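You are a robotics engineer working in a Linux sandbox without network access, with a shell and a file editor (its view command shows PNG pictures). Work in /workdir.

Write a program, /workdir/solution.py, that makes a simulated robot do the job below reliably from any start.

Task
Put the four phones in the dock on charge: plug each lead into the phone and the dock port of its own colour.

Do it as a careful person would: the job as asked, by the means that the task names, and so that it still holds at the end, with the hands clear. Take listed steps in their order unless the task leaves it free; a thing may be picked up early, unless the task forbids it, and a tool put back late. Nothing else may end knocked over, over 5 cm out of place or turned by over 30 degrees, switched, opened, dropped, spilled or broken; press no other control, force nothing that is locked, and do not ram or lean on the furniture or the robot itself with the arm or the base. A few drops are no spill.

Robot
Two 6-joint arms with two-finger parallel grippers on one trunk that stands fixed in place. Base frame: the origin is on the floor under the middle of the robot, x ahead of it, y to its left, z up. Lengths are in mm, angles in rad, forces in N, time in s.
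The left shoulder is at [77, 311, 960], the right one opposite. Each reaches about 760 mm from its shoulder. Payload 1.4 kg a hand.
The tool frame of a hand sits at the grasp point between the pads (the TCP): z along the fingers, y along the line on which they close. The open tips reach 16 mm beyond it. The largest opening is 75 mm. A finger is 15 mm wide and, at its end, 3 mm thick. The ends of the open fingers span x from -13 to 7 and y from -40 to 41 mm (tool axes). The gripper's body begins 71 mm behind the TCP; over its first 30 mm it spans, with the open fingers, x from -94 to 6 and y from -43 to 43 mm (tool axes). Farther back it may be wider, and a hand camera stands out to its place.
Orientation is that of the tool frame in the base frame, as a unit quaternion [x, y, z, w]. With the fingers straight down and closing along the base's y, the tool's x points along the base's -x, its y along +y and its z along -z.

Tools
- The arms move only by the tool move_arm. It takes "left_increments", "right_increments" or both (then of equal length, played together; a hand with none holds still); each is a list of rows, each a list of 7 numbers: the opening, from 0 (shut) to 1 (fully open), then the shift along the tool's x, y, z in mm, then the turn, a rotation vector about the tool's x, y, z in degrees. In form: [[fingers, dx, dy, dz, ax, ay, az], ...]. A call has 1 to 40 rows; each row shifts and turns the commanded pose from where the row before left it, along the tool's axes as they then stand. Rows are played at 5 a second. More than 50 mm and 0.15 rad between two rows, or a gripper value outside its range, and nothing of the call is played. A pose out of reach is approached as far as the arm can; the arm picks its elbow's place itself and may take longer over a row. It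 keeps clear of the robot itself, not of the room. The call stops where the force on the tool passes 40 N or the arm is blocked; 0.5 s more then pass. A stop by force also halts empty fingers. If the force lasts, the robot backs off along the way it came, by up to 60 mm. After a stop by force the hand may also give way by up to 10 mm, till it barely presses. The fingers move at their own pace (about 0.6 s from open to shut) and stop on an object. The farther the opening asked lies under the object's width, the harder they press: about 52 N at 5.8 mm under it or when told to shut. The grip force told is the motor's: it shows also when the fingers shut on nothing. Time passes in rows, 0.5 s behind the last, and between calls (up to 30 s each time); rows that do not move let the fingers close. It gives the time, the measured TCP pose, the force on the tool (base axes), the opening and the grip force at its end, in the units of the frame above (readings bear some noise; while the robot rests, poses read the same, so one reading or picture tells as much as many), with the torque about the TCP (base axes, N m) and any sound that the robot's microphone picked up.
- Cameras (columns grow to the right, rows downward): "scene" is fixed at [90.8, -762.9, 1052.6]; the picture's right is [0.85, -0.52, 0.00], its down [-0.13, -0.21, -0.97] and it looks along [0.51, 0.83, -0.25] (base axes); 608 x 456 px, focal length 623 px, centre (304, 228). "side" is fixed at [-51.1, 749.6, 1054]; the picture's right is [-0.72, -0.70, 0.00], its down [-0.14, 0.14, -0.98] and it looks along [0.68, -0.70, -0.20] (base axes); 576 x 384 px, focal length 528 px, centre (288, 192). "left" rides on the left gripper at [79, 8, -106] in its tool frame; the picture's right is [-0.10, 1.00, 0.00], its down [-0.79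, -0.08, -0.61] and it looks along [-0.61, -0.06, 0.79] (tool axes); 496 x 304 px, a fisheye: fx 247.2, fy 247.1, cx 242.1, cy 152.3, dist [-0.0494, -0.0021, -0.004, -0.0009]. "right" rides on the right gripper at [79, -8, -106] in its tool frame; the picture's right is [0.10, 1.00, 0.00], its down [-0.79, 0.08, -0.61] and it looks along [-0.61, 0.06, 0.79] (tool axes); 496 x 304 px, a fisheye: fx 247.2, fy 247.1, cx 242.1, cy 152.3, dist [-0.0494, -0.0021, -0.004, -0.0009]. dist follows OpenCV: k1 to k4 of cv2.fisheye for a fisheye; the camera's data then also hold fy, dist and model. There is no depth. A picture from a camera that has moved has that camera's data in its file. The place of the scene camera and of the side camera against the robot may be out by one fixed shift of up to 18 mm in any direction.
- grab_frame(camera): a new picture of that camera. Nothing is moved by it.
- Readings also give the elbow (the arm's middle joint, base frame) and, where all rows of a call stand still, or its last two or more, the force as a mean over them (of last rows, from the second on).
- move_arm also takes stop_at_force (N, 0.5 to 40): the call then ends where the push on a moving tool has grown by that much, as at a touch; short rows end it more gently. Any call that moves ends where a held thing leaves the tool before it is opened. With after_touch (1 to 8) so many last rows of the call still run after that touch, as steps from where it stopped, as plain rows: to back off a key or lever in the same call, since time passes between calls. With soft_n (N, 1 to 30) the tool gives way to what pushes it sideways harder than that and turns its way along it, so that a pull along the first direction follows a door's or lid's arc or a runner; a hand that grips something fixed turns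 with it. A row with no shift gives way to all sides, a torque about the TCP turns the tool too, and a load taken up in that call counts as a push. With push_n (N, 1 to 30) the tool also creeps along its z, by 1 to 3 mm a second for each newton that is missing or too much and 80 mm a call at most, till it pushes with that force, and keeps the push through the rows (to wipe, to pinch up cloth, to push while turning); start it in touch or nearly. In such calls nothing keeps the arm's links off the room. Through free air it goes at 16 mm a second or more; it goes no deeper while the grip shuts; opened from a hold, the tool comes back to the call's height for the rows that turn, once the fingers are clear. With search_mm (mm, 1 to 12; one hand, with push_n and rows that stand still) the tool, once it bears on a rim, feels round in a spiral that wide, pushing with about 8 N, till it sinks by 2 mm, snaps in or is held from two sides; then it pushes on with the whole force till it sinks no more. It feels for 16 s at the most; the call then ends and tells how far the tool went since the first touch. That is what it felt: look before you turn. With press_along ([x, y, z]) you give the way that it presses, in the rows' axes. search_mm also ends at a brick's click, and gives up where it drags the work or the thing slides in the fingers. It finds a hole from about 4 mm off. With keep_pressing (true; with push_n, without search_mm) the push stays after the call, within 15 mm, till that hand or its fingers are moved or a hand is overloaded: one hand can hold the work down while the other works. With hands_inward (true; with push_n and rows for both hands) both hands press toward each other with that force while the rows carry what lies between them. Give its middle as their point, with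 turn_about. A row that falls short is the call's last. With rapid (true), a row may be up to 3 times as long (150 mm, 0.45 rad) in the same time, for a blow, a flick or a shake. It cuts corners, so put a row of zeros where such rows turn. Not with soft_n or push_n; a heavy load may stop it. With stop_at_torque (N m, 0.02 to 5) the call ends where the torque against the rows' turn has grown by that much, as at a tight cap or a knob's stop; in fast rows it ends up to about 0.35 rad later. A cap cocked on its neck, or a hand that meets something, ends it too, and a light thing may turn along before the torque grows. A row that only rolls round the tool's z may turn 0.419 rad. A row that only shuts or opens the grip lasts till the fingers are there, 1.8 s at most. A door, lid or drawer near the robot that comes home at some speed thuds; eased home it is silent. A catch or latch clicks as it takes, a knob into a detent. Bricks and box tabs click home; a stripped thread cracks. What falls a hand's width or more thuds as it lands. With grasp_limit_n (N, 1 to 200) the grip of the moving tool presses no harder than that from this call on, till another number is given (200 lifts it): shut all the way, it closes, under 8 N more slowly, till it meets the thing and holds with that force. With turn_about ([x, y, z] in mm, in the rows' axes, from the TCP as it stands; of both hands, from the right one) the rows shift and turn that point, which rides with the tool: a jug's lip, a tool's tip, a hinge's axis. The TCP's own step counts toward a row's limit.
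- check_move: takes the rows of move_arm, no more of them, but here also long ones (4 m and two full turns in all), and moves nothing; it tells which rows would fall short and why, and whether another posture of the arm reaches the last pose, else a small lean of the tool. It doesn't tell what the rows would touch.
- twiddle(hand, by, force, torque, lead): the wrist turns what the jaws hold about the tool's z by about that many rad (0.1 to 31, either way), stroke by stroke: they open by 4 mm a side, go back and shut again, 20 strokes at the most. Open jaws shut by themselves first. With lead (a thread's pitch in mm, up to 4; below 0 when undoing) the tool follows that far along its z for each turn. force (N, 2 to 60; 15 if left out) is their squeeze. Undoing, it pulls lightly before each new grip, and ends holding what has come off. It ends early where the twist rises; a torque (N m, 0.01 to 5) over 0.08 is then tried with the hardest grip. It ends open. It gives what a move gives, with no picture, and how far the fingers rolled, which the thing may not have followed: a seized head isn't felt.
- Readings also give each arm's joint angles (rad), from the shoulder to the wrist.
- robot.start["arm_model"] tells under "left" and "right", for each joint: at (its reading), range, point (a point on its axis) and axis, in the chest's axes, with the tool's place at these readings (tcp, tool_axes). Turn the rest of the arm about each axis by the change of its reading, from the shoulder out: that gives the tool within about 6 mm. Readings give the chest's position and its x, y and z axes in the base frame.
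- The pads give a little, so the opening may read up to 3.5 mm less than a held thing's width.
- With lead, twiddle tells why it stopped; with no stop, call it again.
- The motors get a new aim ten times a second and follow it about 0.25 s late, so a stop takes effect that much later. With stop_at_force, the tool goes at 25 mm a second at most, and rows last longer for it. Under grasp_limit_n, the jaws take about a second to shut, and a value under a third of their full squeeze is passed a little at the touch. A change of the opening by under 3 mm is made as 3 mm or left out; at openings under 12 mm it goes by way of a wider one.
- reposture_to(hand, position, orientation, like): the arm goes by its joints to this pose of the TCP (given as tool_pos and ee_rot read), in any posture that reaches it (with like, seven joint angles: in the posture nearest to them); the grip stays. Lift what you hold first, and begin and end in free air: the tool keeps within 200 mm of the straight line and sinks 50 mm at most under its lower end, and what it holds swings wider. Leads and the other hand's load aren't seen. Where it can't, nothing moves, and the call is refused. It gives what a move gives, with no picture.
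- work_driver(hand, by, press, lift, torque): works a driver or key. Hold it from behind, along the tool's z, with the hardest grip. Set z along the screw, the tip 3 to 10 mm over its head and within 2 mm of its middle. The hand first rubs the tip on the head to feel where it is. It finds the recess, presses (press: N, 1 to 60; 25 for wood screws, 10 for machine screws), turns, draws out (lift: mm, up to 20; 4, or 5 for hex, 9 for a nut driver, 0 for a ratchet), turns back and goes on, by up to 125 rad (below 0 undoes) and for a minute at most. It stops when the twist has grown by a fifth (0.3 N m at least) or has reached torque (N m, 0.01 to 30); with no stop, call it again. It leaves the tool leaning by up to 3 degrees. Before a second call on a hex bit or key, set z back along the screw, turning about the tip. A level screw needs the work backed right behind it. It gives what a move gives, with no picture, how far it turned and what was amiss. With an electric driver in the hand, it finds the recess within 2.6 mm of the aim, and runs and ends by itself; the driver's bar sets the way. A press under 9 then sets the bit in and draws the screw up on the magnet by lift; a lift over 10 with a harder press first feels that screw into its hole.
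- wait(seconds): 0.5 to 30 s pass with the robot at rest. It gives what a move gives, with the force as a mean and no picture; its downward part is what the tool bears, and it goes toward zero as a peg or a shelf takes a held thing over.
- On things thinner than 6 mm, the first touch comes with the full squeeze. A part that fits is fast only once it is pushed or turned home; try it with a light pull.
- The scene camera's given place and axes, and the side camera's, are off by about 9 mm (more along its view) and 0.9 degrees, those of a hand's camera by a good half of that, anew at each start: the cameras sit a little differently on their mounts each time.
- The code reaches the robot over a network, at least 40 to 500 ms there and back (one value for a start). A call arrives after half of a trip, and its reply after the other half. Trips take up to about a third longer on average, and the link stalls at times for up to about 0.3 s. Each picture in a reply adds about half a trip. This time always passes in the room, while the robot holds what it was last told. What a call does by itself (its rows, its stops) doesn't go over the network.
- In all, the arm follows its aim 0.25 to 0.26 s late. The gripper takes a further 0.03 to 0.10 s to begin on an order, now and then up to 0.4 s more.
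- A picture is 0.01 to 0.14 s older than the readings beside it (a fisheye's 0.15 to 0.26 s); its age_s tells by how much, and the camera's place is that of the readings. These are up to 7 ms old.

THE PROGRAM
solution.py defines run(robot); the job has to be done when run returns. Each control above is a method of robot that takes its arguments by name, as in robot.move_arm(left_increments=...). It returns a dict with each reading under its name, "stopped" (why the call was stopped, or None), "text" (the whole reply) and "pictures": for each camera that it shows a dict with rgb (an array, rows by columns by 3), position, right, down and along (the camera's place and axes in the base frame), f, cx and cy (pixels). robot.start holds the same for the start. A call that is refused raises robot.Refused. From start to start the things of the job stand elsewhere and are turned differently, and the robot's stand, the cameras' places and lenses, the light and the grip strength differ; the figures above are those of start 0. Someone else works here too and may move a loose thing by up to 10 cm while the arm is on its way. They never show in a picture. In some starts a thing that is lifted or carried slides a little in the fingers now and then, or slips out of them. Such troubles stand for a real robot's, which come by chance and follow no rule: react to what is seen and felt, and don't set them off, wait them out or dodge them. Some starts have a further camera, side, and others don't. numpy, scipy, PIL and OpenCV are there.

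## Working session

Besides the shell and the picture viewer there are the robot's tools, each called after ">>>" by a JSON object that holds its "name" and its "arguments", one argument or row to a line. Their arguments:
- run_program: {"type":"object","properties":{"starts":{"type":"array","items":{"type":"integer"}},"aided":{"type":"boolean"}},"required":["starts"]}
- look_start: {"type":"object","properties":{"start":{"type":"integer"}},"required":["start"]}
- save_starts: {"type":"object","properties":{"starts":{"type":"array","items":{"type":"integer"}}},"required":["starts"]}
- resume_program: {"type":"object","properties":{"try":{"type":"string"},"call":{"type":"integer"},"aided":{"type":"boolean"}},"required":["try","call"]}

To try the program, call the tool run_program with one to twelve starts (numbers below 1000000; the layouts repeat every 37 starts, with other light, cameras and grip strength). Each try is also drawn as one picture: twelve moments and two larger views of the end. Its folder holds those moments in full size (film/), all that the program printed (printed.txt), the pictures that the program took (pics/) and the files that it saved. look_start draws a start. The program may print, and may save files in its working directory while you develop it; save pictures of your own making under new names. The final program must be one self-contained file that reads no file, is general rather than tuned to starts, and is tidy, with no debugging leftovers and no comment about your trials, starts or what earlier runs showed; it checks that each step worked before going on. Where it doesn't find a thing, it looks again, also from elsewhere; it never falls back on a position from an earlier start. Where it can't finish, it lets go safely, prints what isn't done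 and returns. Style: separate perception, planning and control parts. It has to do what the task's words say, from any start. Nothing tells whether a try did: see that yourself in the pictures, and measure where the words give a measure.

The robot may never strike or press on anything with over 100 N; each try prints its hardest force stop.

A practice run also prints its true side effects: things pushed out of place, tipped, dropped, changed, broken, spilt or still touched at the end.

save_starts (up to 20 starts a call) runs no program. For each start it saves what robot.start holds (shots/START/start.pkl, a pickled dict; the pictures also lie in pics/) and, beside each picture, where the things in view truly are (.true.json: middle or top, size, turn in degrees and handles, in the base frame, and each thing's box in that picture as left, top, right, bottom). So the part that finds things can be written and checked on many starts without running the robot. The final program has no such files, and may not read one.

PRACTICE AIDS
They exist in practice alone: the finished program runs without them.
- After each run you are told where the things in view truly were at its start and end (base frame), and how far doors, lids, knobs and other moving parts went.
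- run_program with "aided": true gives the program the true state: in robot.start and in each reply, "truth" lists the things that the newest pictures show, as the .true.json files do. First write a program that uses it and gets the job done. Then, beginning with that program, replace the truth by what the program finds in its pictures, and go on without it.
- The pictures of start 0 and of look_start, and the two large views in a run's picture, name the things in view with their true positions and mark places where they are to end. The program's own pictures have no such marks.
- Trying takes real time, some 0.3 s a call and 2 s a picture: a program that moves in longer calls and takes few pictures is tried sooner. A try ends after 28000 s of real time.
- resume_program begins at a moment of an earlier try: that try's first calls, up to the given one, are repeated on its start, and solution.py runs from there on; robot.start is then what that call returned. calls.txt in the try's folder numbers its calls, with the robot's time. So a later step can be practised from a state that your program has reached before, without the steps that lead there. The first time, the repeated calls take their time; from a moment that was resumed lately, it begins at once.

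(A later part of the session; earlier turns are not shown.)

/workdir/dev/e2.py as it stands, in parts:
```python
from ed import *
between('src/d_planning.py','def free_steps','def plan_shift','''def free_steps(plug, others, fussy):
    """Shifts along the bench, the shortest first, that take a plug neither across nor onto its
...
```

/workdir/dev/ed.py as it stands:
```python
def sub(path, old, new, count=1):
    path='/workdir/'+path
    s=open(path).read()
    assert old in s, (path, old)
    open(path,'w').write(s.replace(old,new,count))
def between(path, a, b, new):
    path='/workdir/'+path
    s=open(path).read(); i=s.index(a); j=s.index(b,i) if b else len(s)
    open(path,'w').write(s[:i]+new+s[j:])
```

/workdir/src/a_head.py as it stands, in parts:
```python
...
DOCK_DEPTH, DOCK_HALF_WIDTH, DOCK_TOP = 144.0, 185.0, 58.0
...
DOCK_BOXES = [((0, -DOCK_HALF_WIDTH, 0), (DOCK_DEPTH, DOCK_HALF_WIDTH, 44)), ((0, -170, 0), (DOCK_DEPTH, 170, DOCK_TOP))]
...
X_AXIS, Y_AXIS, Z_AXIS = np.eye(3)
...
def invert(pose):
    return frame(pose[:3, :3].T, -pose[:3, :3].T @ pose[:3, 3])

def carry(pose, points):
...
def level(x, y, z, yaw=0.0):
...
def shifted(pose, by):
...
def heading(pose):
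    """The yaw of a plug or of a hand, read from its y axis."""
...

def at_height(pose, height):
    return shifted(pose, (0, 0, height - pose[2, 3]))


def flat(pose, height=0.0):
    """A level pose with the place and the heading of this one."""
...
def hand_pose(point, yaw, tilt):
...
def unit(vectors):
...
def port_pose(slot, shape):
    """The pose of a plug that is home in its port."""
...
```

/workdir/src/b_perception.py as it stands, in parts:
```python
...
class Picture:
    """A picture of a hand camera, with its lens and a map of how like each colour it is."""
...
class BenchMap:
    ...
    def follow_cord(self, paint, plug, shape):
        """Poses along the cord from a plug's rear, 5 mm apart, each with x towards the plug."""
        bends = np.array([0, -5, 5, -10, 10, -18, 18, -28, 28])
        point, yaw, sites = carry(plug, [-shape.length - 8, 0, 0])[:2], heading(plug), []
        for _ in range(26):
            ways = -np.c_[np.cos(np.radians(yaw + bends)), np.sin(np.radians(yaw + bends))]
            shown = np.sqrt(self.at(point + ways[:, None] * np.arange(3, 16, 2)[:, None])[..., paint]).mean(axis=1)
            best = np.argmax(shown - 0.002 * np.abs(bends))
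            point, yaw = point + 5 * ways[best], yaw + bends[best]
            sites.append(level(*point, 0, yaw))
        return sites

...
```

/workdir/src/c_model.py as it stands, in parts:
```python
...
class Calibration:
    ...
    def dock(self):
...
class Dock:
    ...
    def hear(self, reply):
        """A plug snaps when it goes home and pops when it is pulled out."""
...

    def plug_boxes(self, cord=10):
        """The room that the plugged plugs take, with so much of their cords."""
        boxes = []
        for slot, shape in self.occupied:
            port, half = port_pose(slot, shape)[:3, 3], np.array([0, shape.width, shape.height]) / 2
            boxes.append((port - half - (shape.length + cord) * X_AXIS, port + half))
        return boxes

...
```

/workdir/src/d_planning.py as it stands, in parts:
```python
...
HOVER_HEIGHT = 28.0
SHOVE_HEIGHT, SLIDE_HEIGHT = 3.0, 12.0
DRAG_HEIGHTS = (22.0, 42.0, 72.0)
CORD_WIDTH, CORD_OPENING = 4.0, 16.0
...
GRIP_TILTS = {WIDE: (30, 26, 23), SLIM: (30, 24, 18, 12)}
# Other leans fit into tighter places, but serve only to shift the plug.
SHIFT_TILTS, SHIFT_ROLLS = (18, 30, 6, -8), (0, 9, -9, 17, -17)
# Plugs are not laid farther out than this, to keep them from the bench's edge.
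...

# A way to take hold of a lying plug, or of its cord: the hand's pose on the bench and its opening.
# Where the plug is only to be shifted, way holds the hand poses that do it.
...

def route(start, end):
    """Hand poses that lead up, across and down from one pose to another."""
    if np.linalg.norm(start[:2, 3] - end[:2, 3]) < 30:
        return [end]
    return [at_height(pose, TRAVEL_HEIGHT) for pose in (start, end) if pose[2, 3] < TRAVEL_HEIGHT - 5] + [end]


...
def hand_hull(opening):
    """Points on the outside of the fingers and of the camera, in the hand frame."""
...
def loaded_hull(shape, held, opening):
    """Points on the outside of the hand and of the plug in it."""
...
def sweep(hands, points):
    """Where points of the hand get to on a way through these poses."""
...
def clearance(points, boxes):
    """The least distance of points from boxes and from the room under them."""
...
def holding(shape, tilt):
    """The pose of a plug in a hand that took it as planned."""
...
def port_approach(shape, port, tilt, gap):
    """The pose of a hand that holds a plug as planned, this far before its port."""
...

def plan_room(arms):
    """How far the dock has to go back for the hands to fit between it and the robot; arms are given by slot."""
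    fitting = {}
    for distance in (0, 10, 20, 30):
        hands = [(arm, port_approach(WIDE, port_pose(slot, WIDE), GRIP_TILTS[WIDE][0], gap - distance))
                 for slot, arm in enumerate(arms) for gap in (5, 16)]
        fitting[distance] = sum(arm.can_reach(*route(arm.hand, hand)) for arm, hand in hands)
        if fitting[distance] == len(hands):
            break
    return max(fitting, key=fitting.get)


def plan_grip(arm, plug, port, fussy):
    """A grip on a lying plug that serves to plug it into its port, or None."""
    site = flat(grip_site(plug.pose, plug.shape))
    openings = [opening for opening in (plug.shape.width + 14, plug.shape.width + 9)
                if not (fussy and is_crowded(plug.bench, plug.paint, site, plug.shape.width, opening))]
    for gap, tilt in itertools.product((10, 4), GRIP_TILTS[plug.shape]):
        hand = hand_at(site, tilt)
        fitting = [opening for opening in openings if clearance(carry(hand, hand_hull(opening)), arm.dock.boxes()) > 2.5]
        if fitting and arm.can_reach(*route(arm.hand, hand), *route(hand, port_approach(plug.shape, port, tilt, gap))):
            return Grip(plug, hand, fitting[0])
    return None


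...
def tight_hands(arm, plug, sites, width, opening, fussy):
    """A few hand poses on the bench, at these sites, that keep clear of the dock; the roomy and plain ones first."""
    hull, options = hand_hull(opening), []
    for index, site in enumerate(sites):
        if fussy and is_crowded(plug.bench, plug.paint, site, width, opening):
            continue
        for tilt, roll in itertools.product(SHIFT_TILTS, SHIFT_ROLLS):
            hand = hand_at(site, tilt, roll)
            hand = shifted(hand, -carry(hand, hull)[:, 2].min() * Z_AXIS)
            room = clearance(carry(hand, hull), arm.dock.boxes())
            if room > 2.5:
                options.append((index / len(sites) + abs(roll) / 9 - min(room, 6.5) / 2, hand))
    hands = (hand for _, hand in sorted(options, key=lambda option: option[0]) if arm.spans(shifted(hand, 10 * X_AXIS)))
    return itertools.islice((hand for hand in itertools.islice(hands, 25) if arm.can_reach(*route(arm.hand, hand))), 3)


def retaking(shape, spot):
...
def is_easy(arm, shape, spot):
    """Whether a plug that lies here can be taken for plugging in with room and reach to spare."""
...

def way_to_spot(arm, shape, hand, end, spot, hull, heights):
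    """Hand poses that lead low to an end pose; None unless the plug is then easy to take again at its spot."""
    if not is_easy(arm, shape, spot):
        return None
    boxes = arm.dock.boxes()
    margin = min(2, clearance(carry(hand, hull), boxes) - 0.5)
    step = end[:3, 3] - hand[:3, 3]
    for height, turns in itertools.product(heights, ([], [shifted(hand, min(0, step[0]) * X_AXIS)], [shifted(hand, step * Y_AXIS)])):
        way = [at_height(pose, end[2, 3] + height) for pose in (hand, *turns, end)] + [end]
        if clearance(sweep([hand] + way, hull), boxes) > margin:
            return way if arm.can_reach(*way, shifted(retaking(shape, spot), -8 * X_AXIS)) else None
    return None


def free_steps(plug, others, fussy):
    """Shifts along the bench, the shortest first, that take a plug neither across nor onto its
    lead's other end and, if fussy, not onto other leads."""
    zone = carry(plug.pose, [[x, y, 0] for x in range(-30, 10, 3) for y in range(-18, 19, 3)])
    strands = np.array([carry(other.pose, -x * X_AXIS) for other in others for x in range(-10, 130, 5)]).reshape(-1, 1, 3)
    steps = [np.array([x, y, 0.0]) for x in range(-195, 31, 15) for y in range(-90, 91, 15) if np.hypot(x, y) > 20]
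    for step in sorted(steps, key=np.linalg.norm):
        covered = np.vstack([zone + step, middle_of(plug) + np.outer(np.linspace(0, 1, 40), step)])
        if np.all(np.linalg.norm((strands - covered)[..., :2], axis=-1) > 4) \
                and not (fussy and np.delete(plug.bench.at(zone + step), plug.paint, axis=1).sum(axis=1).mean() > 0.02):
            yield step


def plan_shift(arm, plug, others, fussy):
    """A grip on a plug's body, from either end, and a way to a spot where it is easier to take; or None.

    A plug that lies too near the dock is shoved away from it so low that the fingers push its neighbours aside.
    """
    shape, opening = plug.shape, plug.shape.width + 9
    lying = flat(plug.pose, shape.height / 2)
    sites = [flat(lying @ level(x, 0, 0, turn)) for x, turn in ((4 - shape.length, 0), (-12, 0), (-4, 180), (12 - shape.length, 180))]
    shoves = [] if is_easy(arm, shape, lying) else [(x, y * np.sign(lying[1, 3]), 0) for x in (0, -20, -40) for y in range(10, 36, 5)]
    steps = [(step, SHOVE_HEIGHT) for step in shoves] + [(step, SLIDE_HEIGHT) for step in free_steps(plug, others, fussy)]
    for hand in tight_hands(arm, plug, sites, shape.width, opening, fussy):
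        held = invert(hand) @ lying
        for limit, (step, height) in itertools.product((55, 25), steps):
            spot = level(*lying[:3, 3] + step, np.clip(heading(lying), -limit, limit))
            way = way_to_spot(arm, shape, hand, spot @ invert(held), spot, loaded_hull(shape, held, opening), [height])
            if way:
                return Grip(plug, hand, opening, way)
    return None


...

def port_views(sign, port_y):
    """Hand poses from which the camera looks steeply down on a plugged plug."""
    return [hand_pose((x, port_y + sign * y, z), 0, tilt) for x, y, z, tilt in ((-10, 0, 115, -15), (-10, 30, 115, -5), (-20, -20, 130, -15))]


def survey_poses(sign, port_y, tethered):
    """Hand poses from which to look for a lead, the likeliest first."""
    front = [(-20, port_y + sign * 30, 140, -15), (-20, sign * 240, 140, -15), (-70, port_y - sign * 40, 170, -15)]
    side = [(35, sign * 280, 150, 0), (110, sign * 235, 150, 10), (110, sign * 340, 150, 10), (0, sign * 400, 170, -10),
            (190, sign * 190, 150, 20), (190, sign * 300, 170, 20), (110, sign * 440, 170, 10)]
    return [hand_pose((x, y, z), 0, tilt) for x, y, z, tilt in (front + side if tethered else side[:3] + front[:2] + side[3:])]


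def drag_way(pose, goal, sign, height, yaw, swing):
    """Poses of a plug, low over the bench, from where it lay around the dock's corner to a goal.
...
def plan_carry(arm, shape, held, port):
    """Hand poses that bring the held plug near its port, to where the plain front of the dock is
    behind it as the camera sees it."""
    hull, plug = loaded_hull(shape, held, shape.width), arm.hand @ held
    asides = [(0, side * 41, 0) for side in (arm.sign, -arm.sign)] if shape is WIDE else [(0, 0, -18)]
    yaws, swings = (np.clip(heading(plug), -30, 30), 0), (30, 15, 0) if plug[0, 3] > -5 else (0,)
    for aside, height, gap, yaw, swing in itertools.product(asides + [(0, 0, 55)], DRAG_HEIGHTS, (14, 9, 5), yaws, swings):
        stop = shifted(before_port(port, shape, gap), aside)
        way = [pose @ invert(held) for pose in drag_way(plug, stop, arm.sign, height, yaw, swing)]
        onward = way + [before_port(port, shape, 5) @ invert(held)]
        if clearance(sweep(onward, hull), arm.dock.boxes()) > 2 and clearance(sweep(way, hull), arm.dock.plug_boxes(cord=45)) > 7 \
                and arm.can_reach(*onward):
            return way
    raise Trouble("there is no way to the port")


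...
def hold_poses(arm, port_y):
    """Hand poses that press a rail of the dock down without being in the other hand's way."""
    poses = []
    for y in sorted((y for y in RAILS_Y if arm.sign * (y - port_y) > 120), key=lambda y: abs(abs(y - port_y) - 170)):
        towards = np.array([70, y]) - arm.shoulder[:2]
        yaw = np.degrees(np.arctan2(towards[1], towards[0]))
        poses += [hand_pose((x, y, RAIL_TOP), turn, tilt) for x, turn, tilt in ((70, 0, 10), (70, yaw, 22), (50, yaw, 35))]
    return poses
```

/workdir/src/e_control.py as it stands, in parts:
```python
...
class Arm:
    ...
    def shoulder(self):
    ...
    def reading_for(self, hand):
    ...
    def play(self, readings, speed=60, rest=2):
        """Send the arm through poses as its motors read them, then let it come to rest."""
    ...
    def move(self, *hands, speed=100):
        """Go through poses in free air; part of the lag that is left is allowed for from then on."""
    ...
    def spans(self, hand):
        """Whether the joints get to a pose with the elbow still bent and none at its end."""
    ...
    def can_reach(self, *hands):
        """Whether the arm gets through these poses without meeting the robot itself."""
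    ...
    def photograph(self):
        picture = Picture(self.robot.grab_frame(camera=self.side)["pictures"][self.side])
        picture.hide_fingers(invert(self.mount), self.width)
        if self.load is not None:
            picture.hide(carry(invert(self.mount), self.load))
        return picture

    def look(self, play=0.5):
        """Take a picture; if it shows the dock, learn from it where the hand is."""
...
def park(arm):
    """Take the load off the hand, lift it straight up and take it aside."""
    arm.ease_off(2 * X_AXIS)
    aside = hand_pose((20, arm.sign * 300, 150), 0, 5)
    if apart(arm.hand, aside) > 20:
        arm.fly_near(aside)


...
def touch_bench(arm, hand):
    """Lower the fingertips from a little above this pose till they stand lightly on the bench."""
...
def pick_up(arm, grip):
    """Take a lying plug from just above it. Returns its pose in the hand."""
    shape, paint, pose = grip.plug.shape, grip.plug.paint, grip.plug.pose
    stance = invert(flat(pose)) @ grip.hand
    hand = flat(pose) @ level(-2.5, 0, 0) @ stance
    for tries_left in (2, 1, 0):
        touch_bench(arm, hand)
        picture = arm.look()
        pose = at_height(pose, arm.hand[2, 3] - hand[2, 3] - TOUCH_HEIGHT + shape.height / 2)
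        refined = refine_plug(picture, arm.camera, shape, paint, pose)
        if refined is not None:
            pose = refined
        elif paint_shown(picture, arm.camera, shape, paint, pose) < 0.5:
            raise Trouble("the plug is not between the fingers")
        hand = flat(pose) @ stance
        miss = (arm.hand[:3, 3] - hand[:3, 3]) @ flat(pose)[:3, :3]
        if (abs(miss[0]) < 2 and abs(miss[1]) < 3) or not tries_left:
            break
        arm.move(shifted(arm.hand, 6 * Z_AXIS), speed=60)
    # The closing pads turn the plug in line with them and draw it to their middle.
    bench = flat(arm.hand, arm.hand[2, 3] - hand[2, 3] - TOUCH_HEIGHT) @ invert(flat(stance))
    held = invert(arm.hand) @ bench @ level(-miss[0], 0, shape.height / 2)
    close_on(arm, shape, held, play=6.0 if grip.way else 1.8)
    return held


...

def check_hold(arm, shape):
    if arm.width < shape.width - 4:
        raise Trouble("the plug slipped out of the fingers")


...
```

```bash
cd /workdir; ls runs | tail -40 | tr '\n' ' '; cat dev/off.py dev/lay.py dev/sum.sh dev/s.sh dev/log.sh dev/full.sh dev/stub_main.py dev/shots.py dev/build.sh dev/ed.py
```

```text
029_start15 030_start14 030_start29 030_start6 031_start11 031_start13 031_start16 031_start2 031_start20 031_start22 031_start23 031_start25 031_start36 031_start4 031_start7 031_start8 032_start10 032_start12 032_start18 032_start19 032_start21 032_start24 032_start26 032_start27 032_start28 032_start30 032_start6 032_start9 033_start11 033_start14 033_start15 033_start16 033_start2 033_start24 033_start29 033_start31 033_start33 033_start34 033_start35 033_start8 """offline planning on a frozen job and a kept picture"""
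from dbg import *
import harness
from harness import hand6,pose6
class Fake:
    n=0
    def check_move(s,**k): return {'text':''}
def scene(run,jobn,picn,slot):
    j=harness.thaw(f'../runs/{run}/job{jobn:03d}.pkl',Fake())['job']
    p,d=kept(glob.glob(f'../runs/{run}/{picn:03d}_*t.pkl')[0])
    j.dock.occupied={(s,WIDE if n=='wide' else SLIM) for s,n in d['occupied']}
    arm=j.left if slot<2 else j.right
    arm.angles=d['angles']; arm.read=arm.command=d['read']
    cam=d['hand']@d['mount']
    b=BenchMap(p,cam,j.dock.boxes(),cam[:3,3]+100*X_AXIS,220)
    return j,arm,p,cam,b,find_plugs(p,cam,b,j.dock.paints[slot],j.loose(slot))
from dbg import *
T=pickle.load(open('truths.pkl','rb')); D=pickle.load(open('docks.pkl','rb'))
for k in sorted(T):
    d=D[k]; s=f'{k:2d} dock {d[0,3]:3.0f} {d[1,3]:4.0f} {heading(d):3.0f} '
    for c in COLOURS:
        ps=[T[k].get(f'{n} {c} plug') for n in('wide','slim')]
        if None in ps: s+='|      ?          '; continue
        m=carry(invert(d),np.mean([p['centre'] for p in ps],axis=0)); s+=f'|{c[0]} {m[0]:4.0f} {m[1]:4.0f} {ps[0]["yaw"]+90-heading(d):4.0f} '
    print(s)
#!/bin/bash
# sum.sh PREFIX: one line a run
for d in /workdir/runs/$1*; do f=$d/out.txt; [ -f $f ] || continue
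echo "$(basename $d) $(grep FINISHED $f | cut -c1-60) picks $(grep -c '^[0-9]* picked' $f) shifts $(grep -c 'put down' $f) pushF $(grep -c 'pushed False' $f) $(grep -c Traceback $f | sed 's/^0$//')"
grep "TROUBLE" $f | sed 's/TROUBLE in //' | cut -c1-90 | head -${N:-8} | sed 's/^/      /'; done
#!/bin/bash
# s.sh RUN from to: very short log, repeated lines dropped
bash /workdir/dev/log.sh "$@" | grep -v "in hand\|lined up\| hold \|heard\|frozen\|located" | sed "s/'//g; s/\[ /[/g; s/\. / /g; s/\.,/,/g; s/\.\]/]/g; s/[()]//g" | awk '{k=$0; sub(/^ *[0-9]+ /,"",k); if(!(k in seen) || $1+0>seen[k]+60) print; seen[k]=$1+0}'
#!/bin/bash
# log.sh RUN [from to]: the short log
grep -v "look \|touch\| tip \| tip~ \|[0-9] grip \|  check " /workdir/runs/$1/out.txt | sed 's/array//g; s/  */ /g; s/np.float64//g' | awk -v a=${2:-0} -v b=${3:-99999} '{n=$1+0; if(n>0)c=n; if(c>=a&&c<=b)print}' | cut -c1-${W:-170}
#!/bin/bash
sed 's/array//g; s/  */ /g; s/np.float64//g' /workdir/runs/$1/out.txt | awk -v a=${2:-0} -v b=${3:-99999} '{n=$1+0; if($1=="look"||$1=="check"||$1=="!!")n=$2+0; if(n>0)c=n; if(c>=a&&c<=b)print}' | cut -c1-${W:-190}
import sys; sys.path.insert(0,'/workdir/dev')
from harness import *
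def run(robot):
    robot=Spy(robot); instrument()
    try: core.run(robot)
    except Exception: P(traceback.format_exc())
    P('time',time.time()-robot.t0)
from dbg import *
run,out,cols,k=sys.argv[1],sys.argv[2],int(sys.argv[3]),float(sys.argv[4])
ims=[]
for n in sys.argv[5:]:
    r=run
    if ':' in n: r,n=n.split(':'); r=run.split('_start')[0]+'_start'+r
    f=sorted(glob.glob(f'/workdir/runs/{r}/[0-9]*_*t.pkl'),key=lambda f:abs(int(f.split('/')[-1].split('_')[0])-int(n)+.1))[0]
    p,d=kept(f); im=canvas(p,k); cv2.putText(im,r[4:]+' '+f.split('/')[-1][:-4],(3,16),0,.55,(0,0,255),2); ims.append(im)
cv2.imwrite('/workdir/v/'+out,grid(ims,cols))
#!/bin/bash
cd /workdir; cat src/[a-z]_*.py > dev/core.py
def sub(path, old, new, count=1):
    path='/workdir/'+path
    s=open(path).read()
    assert old in s, (path, old)
    open(path,'w').write(s.replace(old,new,count))
def between(path, a, b, new):
    path='/workdir/'+path
    s=open(path).read(); i=s.index(a); j=s.index(b,i) if b else len(s)
    open(path,'w').write(s[:i]+new+s[j:])
```

```bash
cd /workdir/dev; ls ../runs/031_start7 | head -5; ls ../runs/031_start7/film; python3 lay.py | egrep '^( 2| 7|15|25|24|14|29) '; python3 - <<'E'
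import cv2,glob,numpy as np
ims=[]
for s in (7,25,15,2):
    f=glob.glob(f'/workdir/shots/{s}/**/*scene*.png',recursive=True)
    print(f)
    ims.append(cv2.imread(f[0]))
h=min(i.shape[0] for i in ims); w=min(i.shape[1] for i in ims)
ims=[cv2.resize(i,(608,456)) for i in ims]
cv2.imwrite('/workdir/v/a.png',np.vstack([np.hstack(ims[:2]),np.hstack(ims[2:])]))
E
```

```text
011_left.pkl
014_left.pkl
017_left.pkl
020_left.pkl
031_right.pkl
00_0s.png
01_36s.png
02_85s.png
03_124s.png
04_173s.png
05_269s.png
06_372s.png
07_572s.png
08_670s.png
09_784s.png
10_966s.png
11_1115s.png
 2 dock 444  -37   6 |y   71  307  -15 |p  174  260  -31 |g   12 -271   -9 |o  107 -308  -43 
 7 dock 499  115   3 |y  100  313  -21 |p   21  247  -23 |g  250 -227   -4 |o   14 -345   24 
14 dock 355  146  -1 |y   67  397   32 |p  140  308    5 |g  195 -195    5 |o   78 -309   27 
15 dock 345   47  -0 |y  107  379   24 |p   78  268   10 |g  219 -206   -9 |o   88 -334  -29 
24 dock 407  175  -4 |y   18  303   12 |p  118  253   10 |g  246 -218   -2 |o   77 -352  -31 
25 dock 533  162   1 |y   41  353  -16 |p   70  265   -9 |g   30 -255   -3 |o  -41 -339  -26 
29 dock 347   56  -3 |y  100  335   -1 |p  158  245    7 |g  103 -243    5 |o   65 -359   13 
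['/workdir/shots/7/pics/000_scene.png']
['/workdir/shots/25/pics/000_scene.png']
['/workdir/shots/15/pics/000_scene.png']
['/workdir/shots/2/pics/000_scene.png']
```

View /workdir/v/a.png

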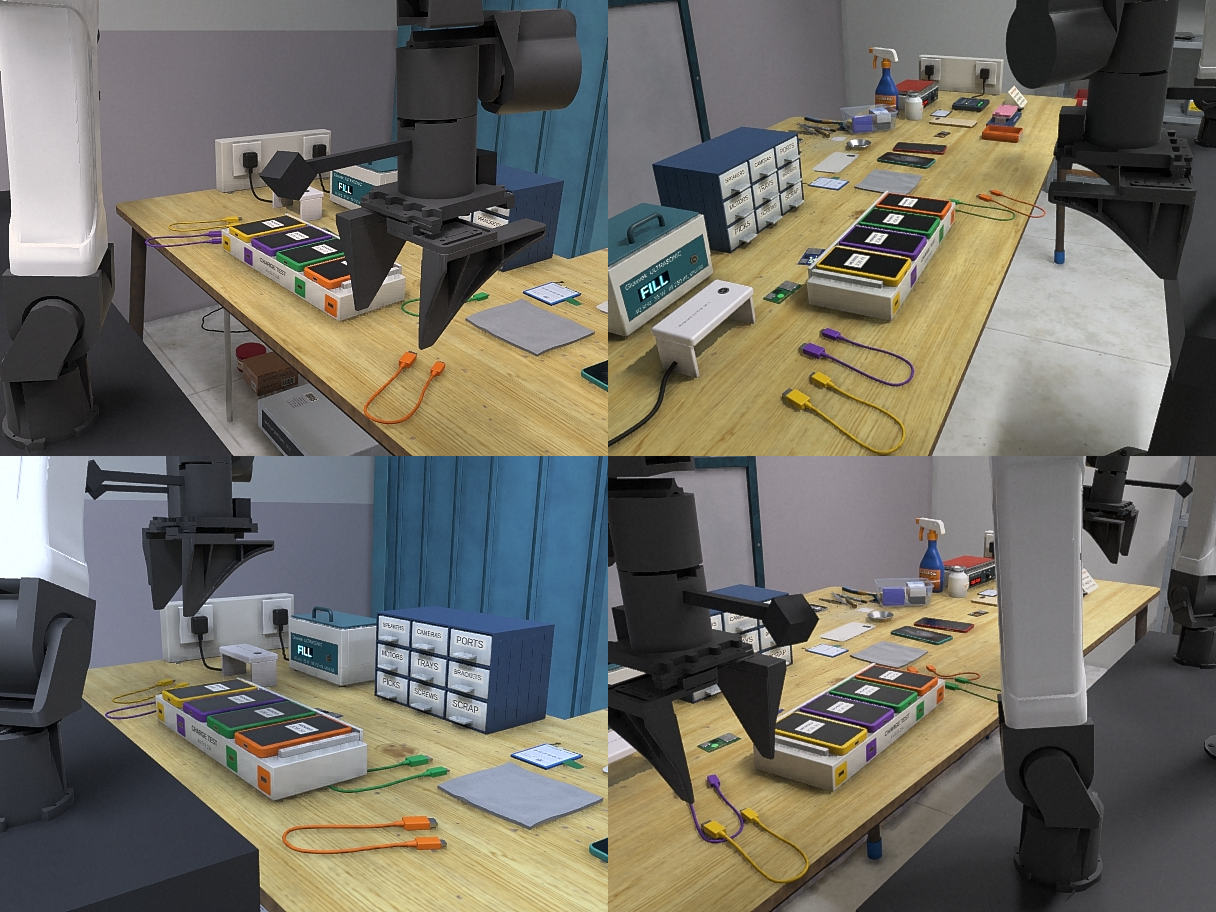

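```bash
cd /workdir/dev; W=200 bash full.sh 033_start15 60 110 | head -40; echo ....; bash s.sh 033_start15 474 900 | head -70; cat ../runs/033_start15/printed.txt | tail -20; ls ../runs/033_start15/*.pkl | wc -l
```

```text
 check 60 left hand would fall short: row 2 (row 2: the arm would meet the robot's body; short by 54.0 mm and 0.0 rad; no clear posture reaches the last pose from here; i
 check 62 left hand would fall short: row 2 (row 2: the arm would meet the robot's body; short by 52.0 mm and 0.0 rad; no clear posture reaches the last pose from here; i
 check 64 right hand would fall short: row 2 (row 2: the arm would meet the robot's body; short by 52.0 mm and 0.0 rad; no clear posture reaches the last pose from here; 
 check 66 right hand would fall short: row 2 (row 2: the arm would meet the robot's body; short by 52.0 mm and 0.0 rad; no clear posture reaches the last pose from here; 
74 room 30
 !! 86 stopped in row 20 (left hand): the force on the tool passed its limit at 40 N (the readings are from after the stop); the commanded pose is now the measured one []
86 TROUBLE in push_dock_back the left arm was held up
-- recover
 look 93 left [-45. 116. 153. -6. -4. -2.] [13.7 15.8 -2.3 0.3 0.2 5.6] (266, 0.84)
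 look 104 left [-28. 92. 160. -0. -2. 0.] [-3.3 -7.5 -6.3 -2. 1.8 -0.5] (257, 0.83)
....
474 seated wide yellow -0.3 0.9, 0.9 {wide: [-12, 164, 22], 0, 91, slim: [-13, 124, 51], 0, 90}
== connect 2 t 342
 479 plugs green [wide, [227, -210, 4, -21], 0.83, 385, slim, [193, -244, 4, -3], 0.84, 357]
 479 plan grip wide fussy None
 482 plan shift wide fussy [206 -202 2 -24 -18 9] 25.0 [221 -247 2 -24 -18 9]
 484 plugs green [slim, [192, -245, 2, -10], 0.66, 160, wide, [225, -210, 3, -22], 0.68, 173]
508 picked wide w 15.2 [-0.3 -1 0.1] 0.68, 0.74
 !! 517 None [right hand out of reach, approached as far as the arm can: row 6 row 6: the arm is stretched; short by 4.0 mm and 0.0 rad]
517 TROUBLE in put_down the right arm was held up
-- recover
 529 plugs green [wide, [213, -235, 4, -29], 0.7, 378, slim, [182, -243, 3, -2], 0.77, 357]
 532 plan shift wide fussy [193 -225 0 -29 -18 -0] 25.0 [193 -255 0 -29 -18 0]
 534 plugs green [slim, [196, -249, 2, -10], 0.62, 165, wide, [229, -241, 2, -31], 0.66, 184]
 537 plan shift wide fussy [210 -229 2 -34 -18 9] 25.0 [210 -259 2 -34 -18 9]
 539 plugs green [slim, [197, -250, 2, -10], 0.55, 156, wide, [230, -242, 2, -31], 0.67, 176]
548 picked wide w 14.8 [1.1 -1 -0.1] 0.69, 0.69
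559 put down [209.6 -259.4 2.4 -33.7 -17.8 9.5]
 564 plugs green [slim, [177, -261, 4, -15], 0.68, 347]
 567 plugs green [slim, [179, -263, 3, -18], 0.81, 302]
 570 plugs green [slim, [180, -263, 4, -17], 0.79, 312, wide, [211, -249, 5, -50], 0.72, 333]
 570 plan grip wide None
 573 plan shift wide [197 -232 2 -53 -18 9] 25.0 [197 -292 2 -53 -18 9]
 575 plugs green [slim, [187, -265, 2, -23], 0.69, 168, wide, [219, -258, 4, -46], 0.46, 180]
592 TROUBLE in close_on the grip closed to 8.0 mm on the wide plug
 604 plugs green [slim, [179, -263, 4, -16], 0.78, 351]
 607 plugs green [wide, [214, -249, 4, -28], 0.45, 322, slim, [179, -264, 3, -18], 0.86, 302]
 610 plugs green [slim, [184, -265, 3, -25], 0.55, 157]
 641 plugs green [slim, [179, -263, 4, -17], 0.77, 349]
 644 plugs green [slim, [179, -264, 3, -18], 0.84, 301]
 647 plugs green [slim, [180, -263, 4, -17], 0.8, 311, wide, [206, -254, 5, -52], 0.71, 328]
 647 plan grip wide None
 650 plan shift wide [192 -237 2 -55 -18 9] 25.0 [192 -297 2 -55 -18 9]
 653 plan pull wide None
 656 plugs green [slim, [182, -265, 2, -18], 0.58, 168]
677 picked slim w 11.8 [0.1 -1 0 ] 0.62, 0.65
 679 carry [[180, -262, 22], [180, -262, 22], [-36, -250, 22], [-36, -41, 22], [-21, -41, 22], [-21, -41, 33]]
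694 TROUBLE in sight_dock the dock is not where it was
 !! 696 stopped in row 3 right hand: the held thing left the tool; the commanded pose is now the measured one []
698 TROUBLE in put_down the right arm was held up
 755 plugs green [slim, [-7, -124, 4, 14], 0.72, 311, wide, [221, -182, 4, -3], 0.74, 383]
 757 plan grip slim None
 761 plan shift slim None
 806 plan pull slim None
 811 plan shift wide [199 -181 0 -3 -18 -0] 25.0 [199 -206 -0 -3 -18 -0]
 813 plugs green [wide, [226, -180, 2, -8], 0.62, 182]
835 picked wide w 14.9 [1.3 -0.9 -0.1] 0.83, 0.91
849 put down [198.8 -206.2 -0 -3.3 -18 -0 ]
 854 plugs green [slim, [-6, -127, 3, 8], 0.65, 312, wide, [212, -214, 4, -17], 0.78, 372]
 858 plugs green [slim, [-6, -127, 5, 16], 0.47, 168]
 858 plan grip slim None
Setback: the left arm was held up.
Setback: the right arm was held up.
Setback: the grip closed to 8.0 mm on the wide plug.
Setback: the grip closed to 8.0 mm on the wide plug.
Setback: the right arm was held up.
Setback: the right arm was held up.
Setback: the right arm was held up.
Setback: the grip closed to 13.7 mm on the slim plug.
Setback: the grip closed to 16.9 mm on the wide plug.
Setback: the cord is not where it was.
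Setback: the cord is not where it was.
Setback: the cord is not where it was.
Setback: the cord is not where it was.
Setback: the cord is not where it was.
Not done: the wide plug of the green lead is not in its port.
Not done: the slim plug of the green lead is not in its port.
273
```

```bash
cd /workdir/dev; python3 shots.py 033_start15 a.png 2 1.3 479 484 564 755 >/dev/null; grep -n "^ *8[0-9]\b\|^ *7[5-9]\b" ../runs/033_start15/calls.txt | cut -c1-150
```

```text
75:75 55.5 s check_move
76:76 59.5 s move_arm
77:77 59.6 s grab_frame
78:78 62.8 s move_arm
79:79 64.8 s move_arm
80:80 66.8 s move_arm
81:81 68.6 s move_arm
82:82 70.0 s move_arm
83:83 71.4 s move_arm
84:84 72.8 s move_arm
85:85 74.3 s move_arm
86:86 78.8 s move_arm
87:87 78.9 s check_move
88:88 81.0 s move_arm
89:89 81.1 s check_move
```

View /workdir/v/a.png

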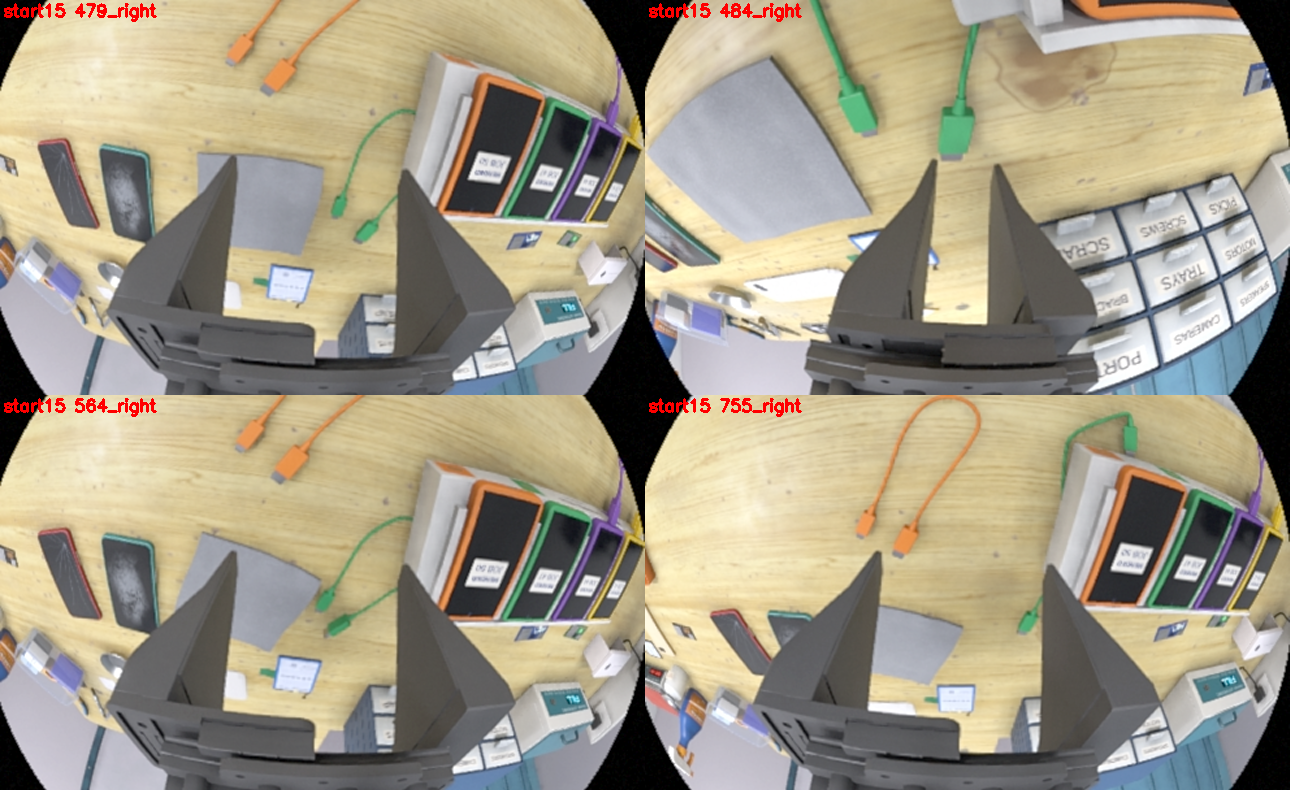

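```bash
cd /workdir; cp -r src bak/src_034; cd dev; cat > e1.py <<'E'
from ed import *
# perception
sub('src/b_perception.py','for _ in range(26):','for _ in range(36):')
# planning
sub('src/d_planning.py','SHIFT_TILTS, SHIFT_ROLLS = (18, 30, 6, -8),','SHIFT_TILTS, SHIFT_ROLLS = (18, 30, 6, -8, 40),')
between('src/d_planning.py','# A way to take hold of a lying plug','def route','''# A way to go on with a lying plug: take it to plug it in, or move it by its body, by a pinch on its
# cord or by a hook in the cord's bend. It holds the hand's pose on the bench, its opening and, for a move, the poses after that.
PLUG_IN, SHIFT, PULL, HOOK = "plug in", "shift", "pull", "hook"
Grip = namedtuple("Grip", "kind plug hand opening way", defaults=(None,))


''')
sub('src/d_planning.py','''def plan_room(arms):''','''def serves(arm, shape, port):
    """Whether an arm reaches far enough to push a plug home."""
    return arm.spans(shifted(port @ invert(holding(shape, GRIP_TILTS[shape][0])), 5 * X_AXIS))


def plan_room(arms):''')
sub('src/d_planning.py','''        if fitting and arm.can_reach(*route(arm.hand, hand), *route(hand, port_approach(plug.shape, port, tilt, gap))):
            return Grip(plug, hand, fitting[0])''','''        if fitting and arm.spans(port @ invert(holding(plug.shape, tilt))) \\
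                and arm.can_reach(*route(arm.hand, hand), *route(hand, port_approach(plug.shape, port, tilt, gap))):
            return Grip(PLUG_IN, plug, hand, fitting[0])''')
sub('src/d_planning.py','abs(roll) / 9 - min(room, 6.5) / 2','abs(roll) / 9 + (tilt > 30) - min(room, 6.5) / 2')
between('src/d_planning.py','def way_to_spot','def free_steps','''def low_way(arm, hand, end, hull, heights):
    """Hand poses that lead past the dock to an end pose, at the first of these heights that serves; or None."""
    boxes = arm.dock.boxes()
    margin = min(2, clearance(carry(hand, hull), boxes) - 0.5)
    step = end[:3, 3] - hand[:3, 3]
    for height, turns in itertools.product(heights, ([], [shifted(hand, min(0, step[0]) * X_AXIS)], [shifted(hand, step * Y_AXIS)])):
        way = [at_height(pose, end[2, 3] + height) for pose in (hand, *turns, end)] + [end]
        if clearance(sweep([hand] + way, hull), boxes) > margin:
            return way if arm.can_reach(*way) else None
    return None


def way_to_spot(arm, taker, shape, hand, end, spot, hull, heights):
    """A low way to an end pose; None unless the plug is then easy for the taker to take at its spot."""
    way = is_easy(taker, shape, spot) and low_way(arm, hand, end, hull, heights)
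    return way if way and (taker is not arm or arm.can_reach(*way, shifted(retaking(shape, spot), -8 * X_AXIS))) else None


''')
between('src/d_planning.py','def plan_shift','def port_views','''def plan_shift(arm, taker, plug, others, fussy):
    """A grip on a plug's body, from either end, and a way to a spot where it is easier to take; or None.

    A plug that lies too near the dock is shoved away from it so low that the fingers push its neighbours aside.
    """
    shape, opening = plug.shape, plug.shape.width + 9
    lying = flat(plug.pose, shape.height / 2)
    sites = [flat(lying @ level(x, 0, 0, turn)) for x, turn in ((4 - shape.length, 0), (-12, 0), (-4, 180), (12 - shape.length, 180))]
    shoves = [] if is_easy(arm, shape, lying) else [(x, y * np.sign(lying[1, 3]), 0) for x in (0, -20, -40) for y in range(10, 36, 5)]
    steps = [(step, SHOVE_HEIGHT) for step in shoves] + [(step, SLIDE_HEIGHT) for step in free_steps(plug, others, fussy)]
    for hand in tight_hands(arm, plug, sites, shape.width, opening, fussy):
        held = invert(hand) @ lying
        for limit, (step, height) in itertools.product((55, 25), steps):
            spot = level(*lying[:3, 3] + step, np.clip(heading(lying), -limit, limit))
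            way = way_to_spot(arm, taker, shape, hand, spot @ invert(held), spot, loaded_hull(shape, held, opening), [height])
            if way:
                return Grip(SHIFT, plug, hand, opening, way)
    return None


def plan_draw(arm, taker, plug, others, fussy, kind):
    """A pinch on a plug's cord or a hook in its bend, and a way that draws the plug to where it is easier to take; or None."""
    lying = flat(plug.pose, plug.shape.height / 2)
    cord = plug.bench.follow_cord(plug.paint, plug.pose, plug.shape)
    if kind == PULL:
        sites = [site for site in cord[2:18:2] if abs(heading(invert(lying) @ site)) < 40]
        width, opening, height, slack = CORD_WIDTH, CORD_OPENING, SLIDE_HEIGHT, 20
    else:
        sites, width, opening, height, slack = hook_sites(arm, lying, cord), 0, 0, 0, 35
    steps = [step for step in free_steps(plug, others, fussy) if unit(step) @ lying[:3, 0] < -0.65]
    for hand in tight_hands(arm, plug, sites, width, opening, fussy):
        for step in steps:
            end = shifted(hand, step + slack * unit(step))
            way = way_to_spot(arm, taker, plug.shape, hand, end, shifted(lying, step), hand_hull(opening), [height])
            if way:
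                return Grip(kind, plug, hand, opening, way)
    return None


def hook_sites(arm, lying, cord):
    """Sites just inside the bend of the cord that leads from a lying plug; none if it does not turn back."""
    points = carry(invert(lying), [site[:3, 3] for site in cord])
    bend = points[points[:, 0] < points[:, 0].min() + 6]
    if points[-1, 0] < bend[:, 0].max() + 10:
        return []
    inside = carry(lying, bend.mean(axis=0) + 14 * X_AXIS)
    return [level(*inside[:2], 0, yaw) for yaw in (heading(lying), bearing(arm.shoulder, inside))]


def plan_comb(arm, slot, shape):
    """Hand poses that run shut fingers along the cord of a plugged plug, so that the lead's
    other end comes out beside the dock; or None."""
    port_y = port_pose(slot, shape)[1, 3]
    side = np.sign(port_y)
    neighbours = arm.dock.plug_boxes(cord=45, but=(slot, shape))
    for x, tilt in itertools.product((-52, -46), (30, 23)):
        way = [hand_pose(point, 0, tilt) for point in
               ((x, port_y - side * 22, 0), (x, side * (DOCK_HALF_WIDTH + 35), 0), (20, port_y + side * 300, 0))]
        swept = sweep(way, hand_hull(0))
        if min(clearance(swept, DOCK_BOXES), clearance(swept, neighbours)) > 3 and arm.can_reach(*route(arm.hand, way[0]), *way[1:]):
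            return way
    return None


def plan_rest(arm, shape, held, port):
    """Hand poses that lay the held plug down where it is easy to take again: aside of its port, so that
    its cord lies slack, or else close by."""
    hand, hull, side = arm.hand, loaded_hull(shape, held, shape.width + 10), np.sign(port[1, 3])
    steps = sorted(itertools.product((0, -15, -30), side * np.arange(-45, 241, 15)), key=np.linalg.norm)
    spots = [shifted(at_height(hand @ held, shape.height / 2), (x, y, 0)) for x, y in steps]
    if hand[0, 3] < 20 and abs(hand[1, 3]) < DOCK_HALF_WIDTH + 60:
        spots[:0] = [level(x, port[1, 3] + side * y, shape.height / 2, side * np.sign(y) * yaw)
                     for y in (90, 120, 150, -90) for x in (-50, -38) for yaw in (55, 70)]
    ways = (way_to_spot(arm, arm, shape, hand, at_height(spot @ invert(held), 0), spot, hull,
                        (max(hand[2, 3], SLIDE_HEIGHT), DRAG_HEIGHTS[-1])) for spot in spots)
    return next(filter(None, ways), [at_height(hand, SLIDE_HEIGHT), at_height(hand, 0)])


''')
sub('src/d_planning.py','''def survey_poses(sign, port_y, tethered):
    """Hand poses from which to look for a lead, the likeliest first."""
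''','''def survey_poses(port_y, tethered):
    """Hand poses from which to look for a lead, the likeliest first."""
    sign = np.sign(port_y)
''')
sub('src/d_planning.py','''    hull, plug = loaded_hull(shape, held, shape.width), arm.hand @ held
    asides = [(0, side * 41, 0) for side in (arm.sign, -arm.sign)]''','''    hull, plug, side = loaded_hull(shape, held, shape.width), arm.hand @ held, np.sign(port[1, 3])
    asides = [(0, side * y, 0) for y in (41, -41)]''')
sub('src/d_planning.py','drag_way(plug, stop, arm.sign, height','drag_way(plug, stop, side, height')
sub('src/d_planning.py','''        towards = np.array([70, y]) - arm.shoulder[:2]
        yaw = np.degrees(np.arctan2(towards[1], towards[0]))
''','''        yaw = bearing(arm.shoulder, (70, y))
''')
sub('src/a_head.py','''def at_height(''','''def bearing(start, end):
    """The yaw of the way from one point to another."""
    return float(np.degrees(np.arctan2(end[1] - start[1], end[0] - start[0])))


def at_height(''')
sub('src/c_model.py','''    def plug_boxes(self, cord=10):''','''    def plug_boxes(self, cord=10, but=None):''')
sub('src/c_model.py','for slot, shape in self.occupied:','for slot, shape in self.occupied - {but}:')
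# control
sub('src/e_control.py','''        picture = Picture(self.robot.grab_frame(camera=self.side)["pictures"][self.side])
''','''        reply = self.robot.grab_frame(camera=self.side)
        self.dock.hear(reply)
        picture = Picture(reply["pictures"][self.side])
''')
sub('src/e_control.py','aside = hand_pose((20, arm.sign * 300, 150), 0, 5)','aside = hand_pose((20, arm.sign * max(300, arm.sign * arm.shoulder[1]), 150), 0, 5)')
sub('src/e_control.py','play=6.0 if grip.way else 1.8','play=1.8 if grip.kind == PLUG_IN else 6.0')
sub('src/e_control.py','''def check_hold(''','''def rake(arm, way):
    """From just above the first pose of a way, draw the shut fingertips lightly over the bench."""
    arm.look()
    touch_bench(arm, way[0])
    lag, rise = invert(arm.read) @ arm.command, (arm.hand[2, 3] - way[0][2, 3]) * Z_AXIS
    arm.play([arm.reading_for(shifted(hand, rise)) @ lag for hand in way[1:]], speed=80)
    arm.command = arm.read
    arm.move(shifted(arm.hand, HOVER_HEIGHT * Z_AXIS))


def check_hold(''')
E
python3 e1.py; grep -n "command = self.read\|self.command" ../src/e_control.py
```

```text
29:        self.command = self.read
56:        rows, to_tool, angles = [], frame(origin=-TIP_CORNER), self.chain.inverse(self.command, self.angles)[0]
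57:        for start, end in zip([self.command] + readings, readings):
82:                self.command = self.read
85:            self.command = readings[-1]
90:        self.command = shifted(self.command, (self.read[:3, 3] - self.command[:3, 3]) / 2)
129:        self.braced = self.command, self.chain.inverse(self.command, self.angles)[0] - self.angles
160:            self.play([self.reading_for(hand) @ invert(self.read) @ self.command], rest=1)
```

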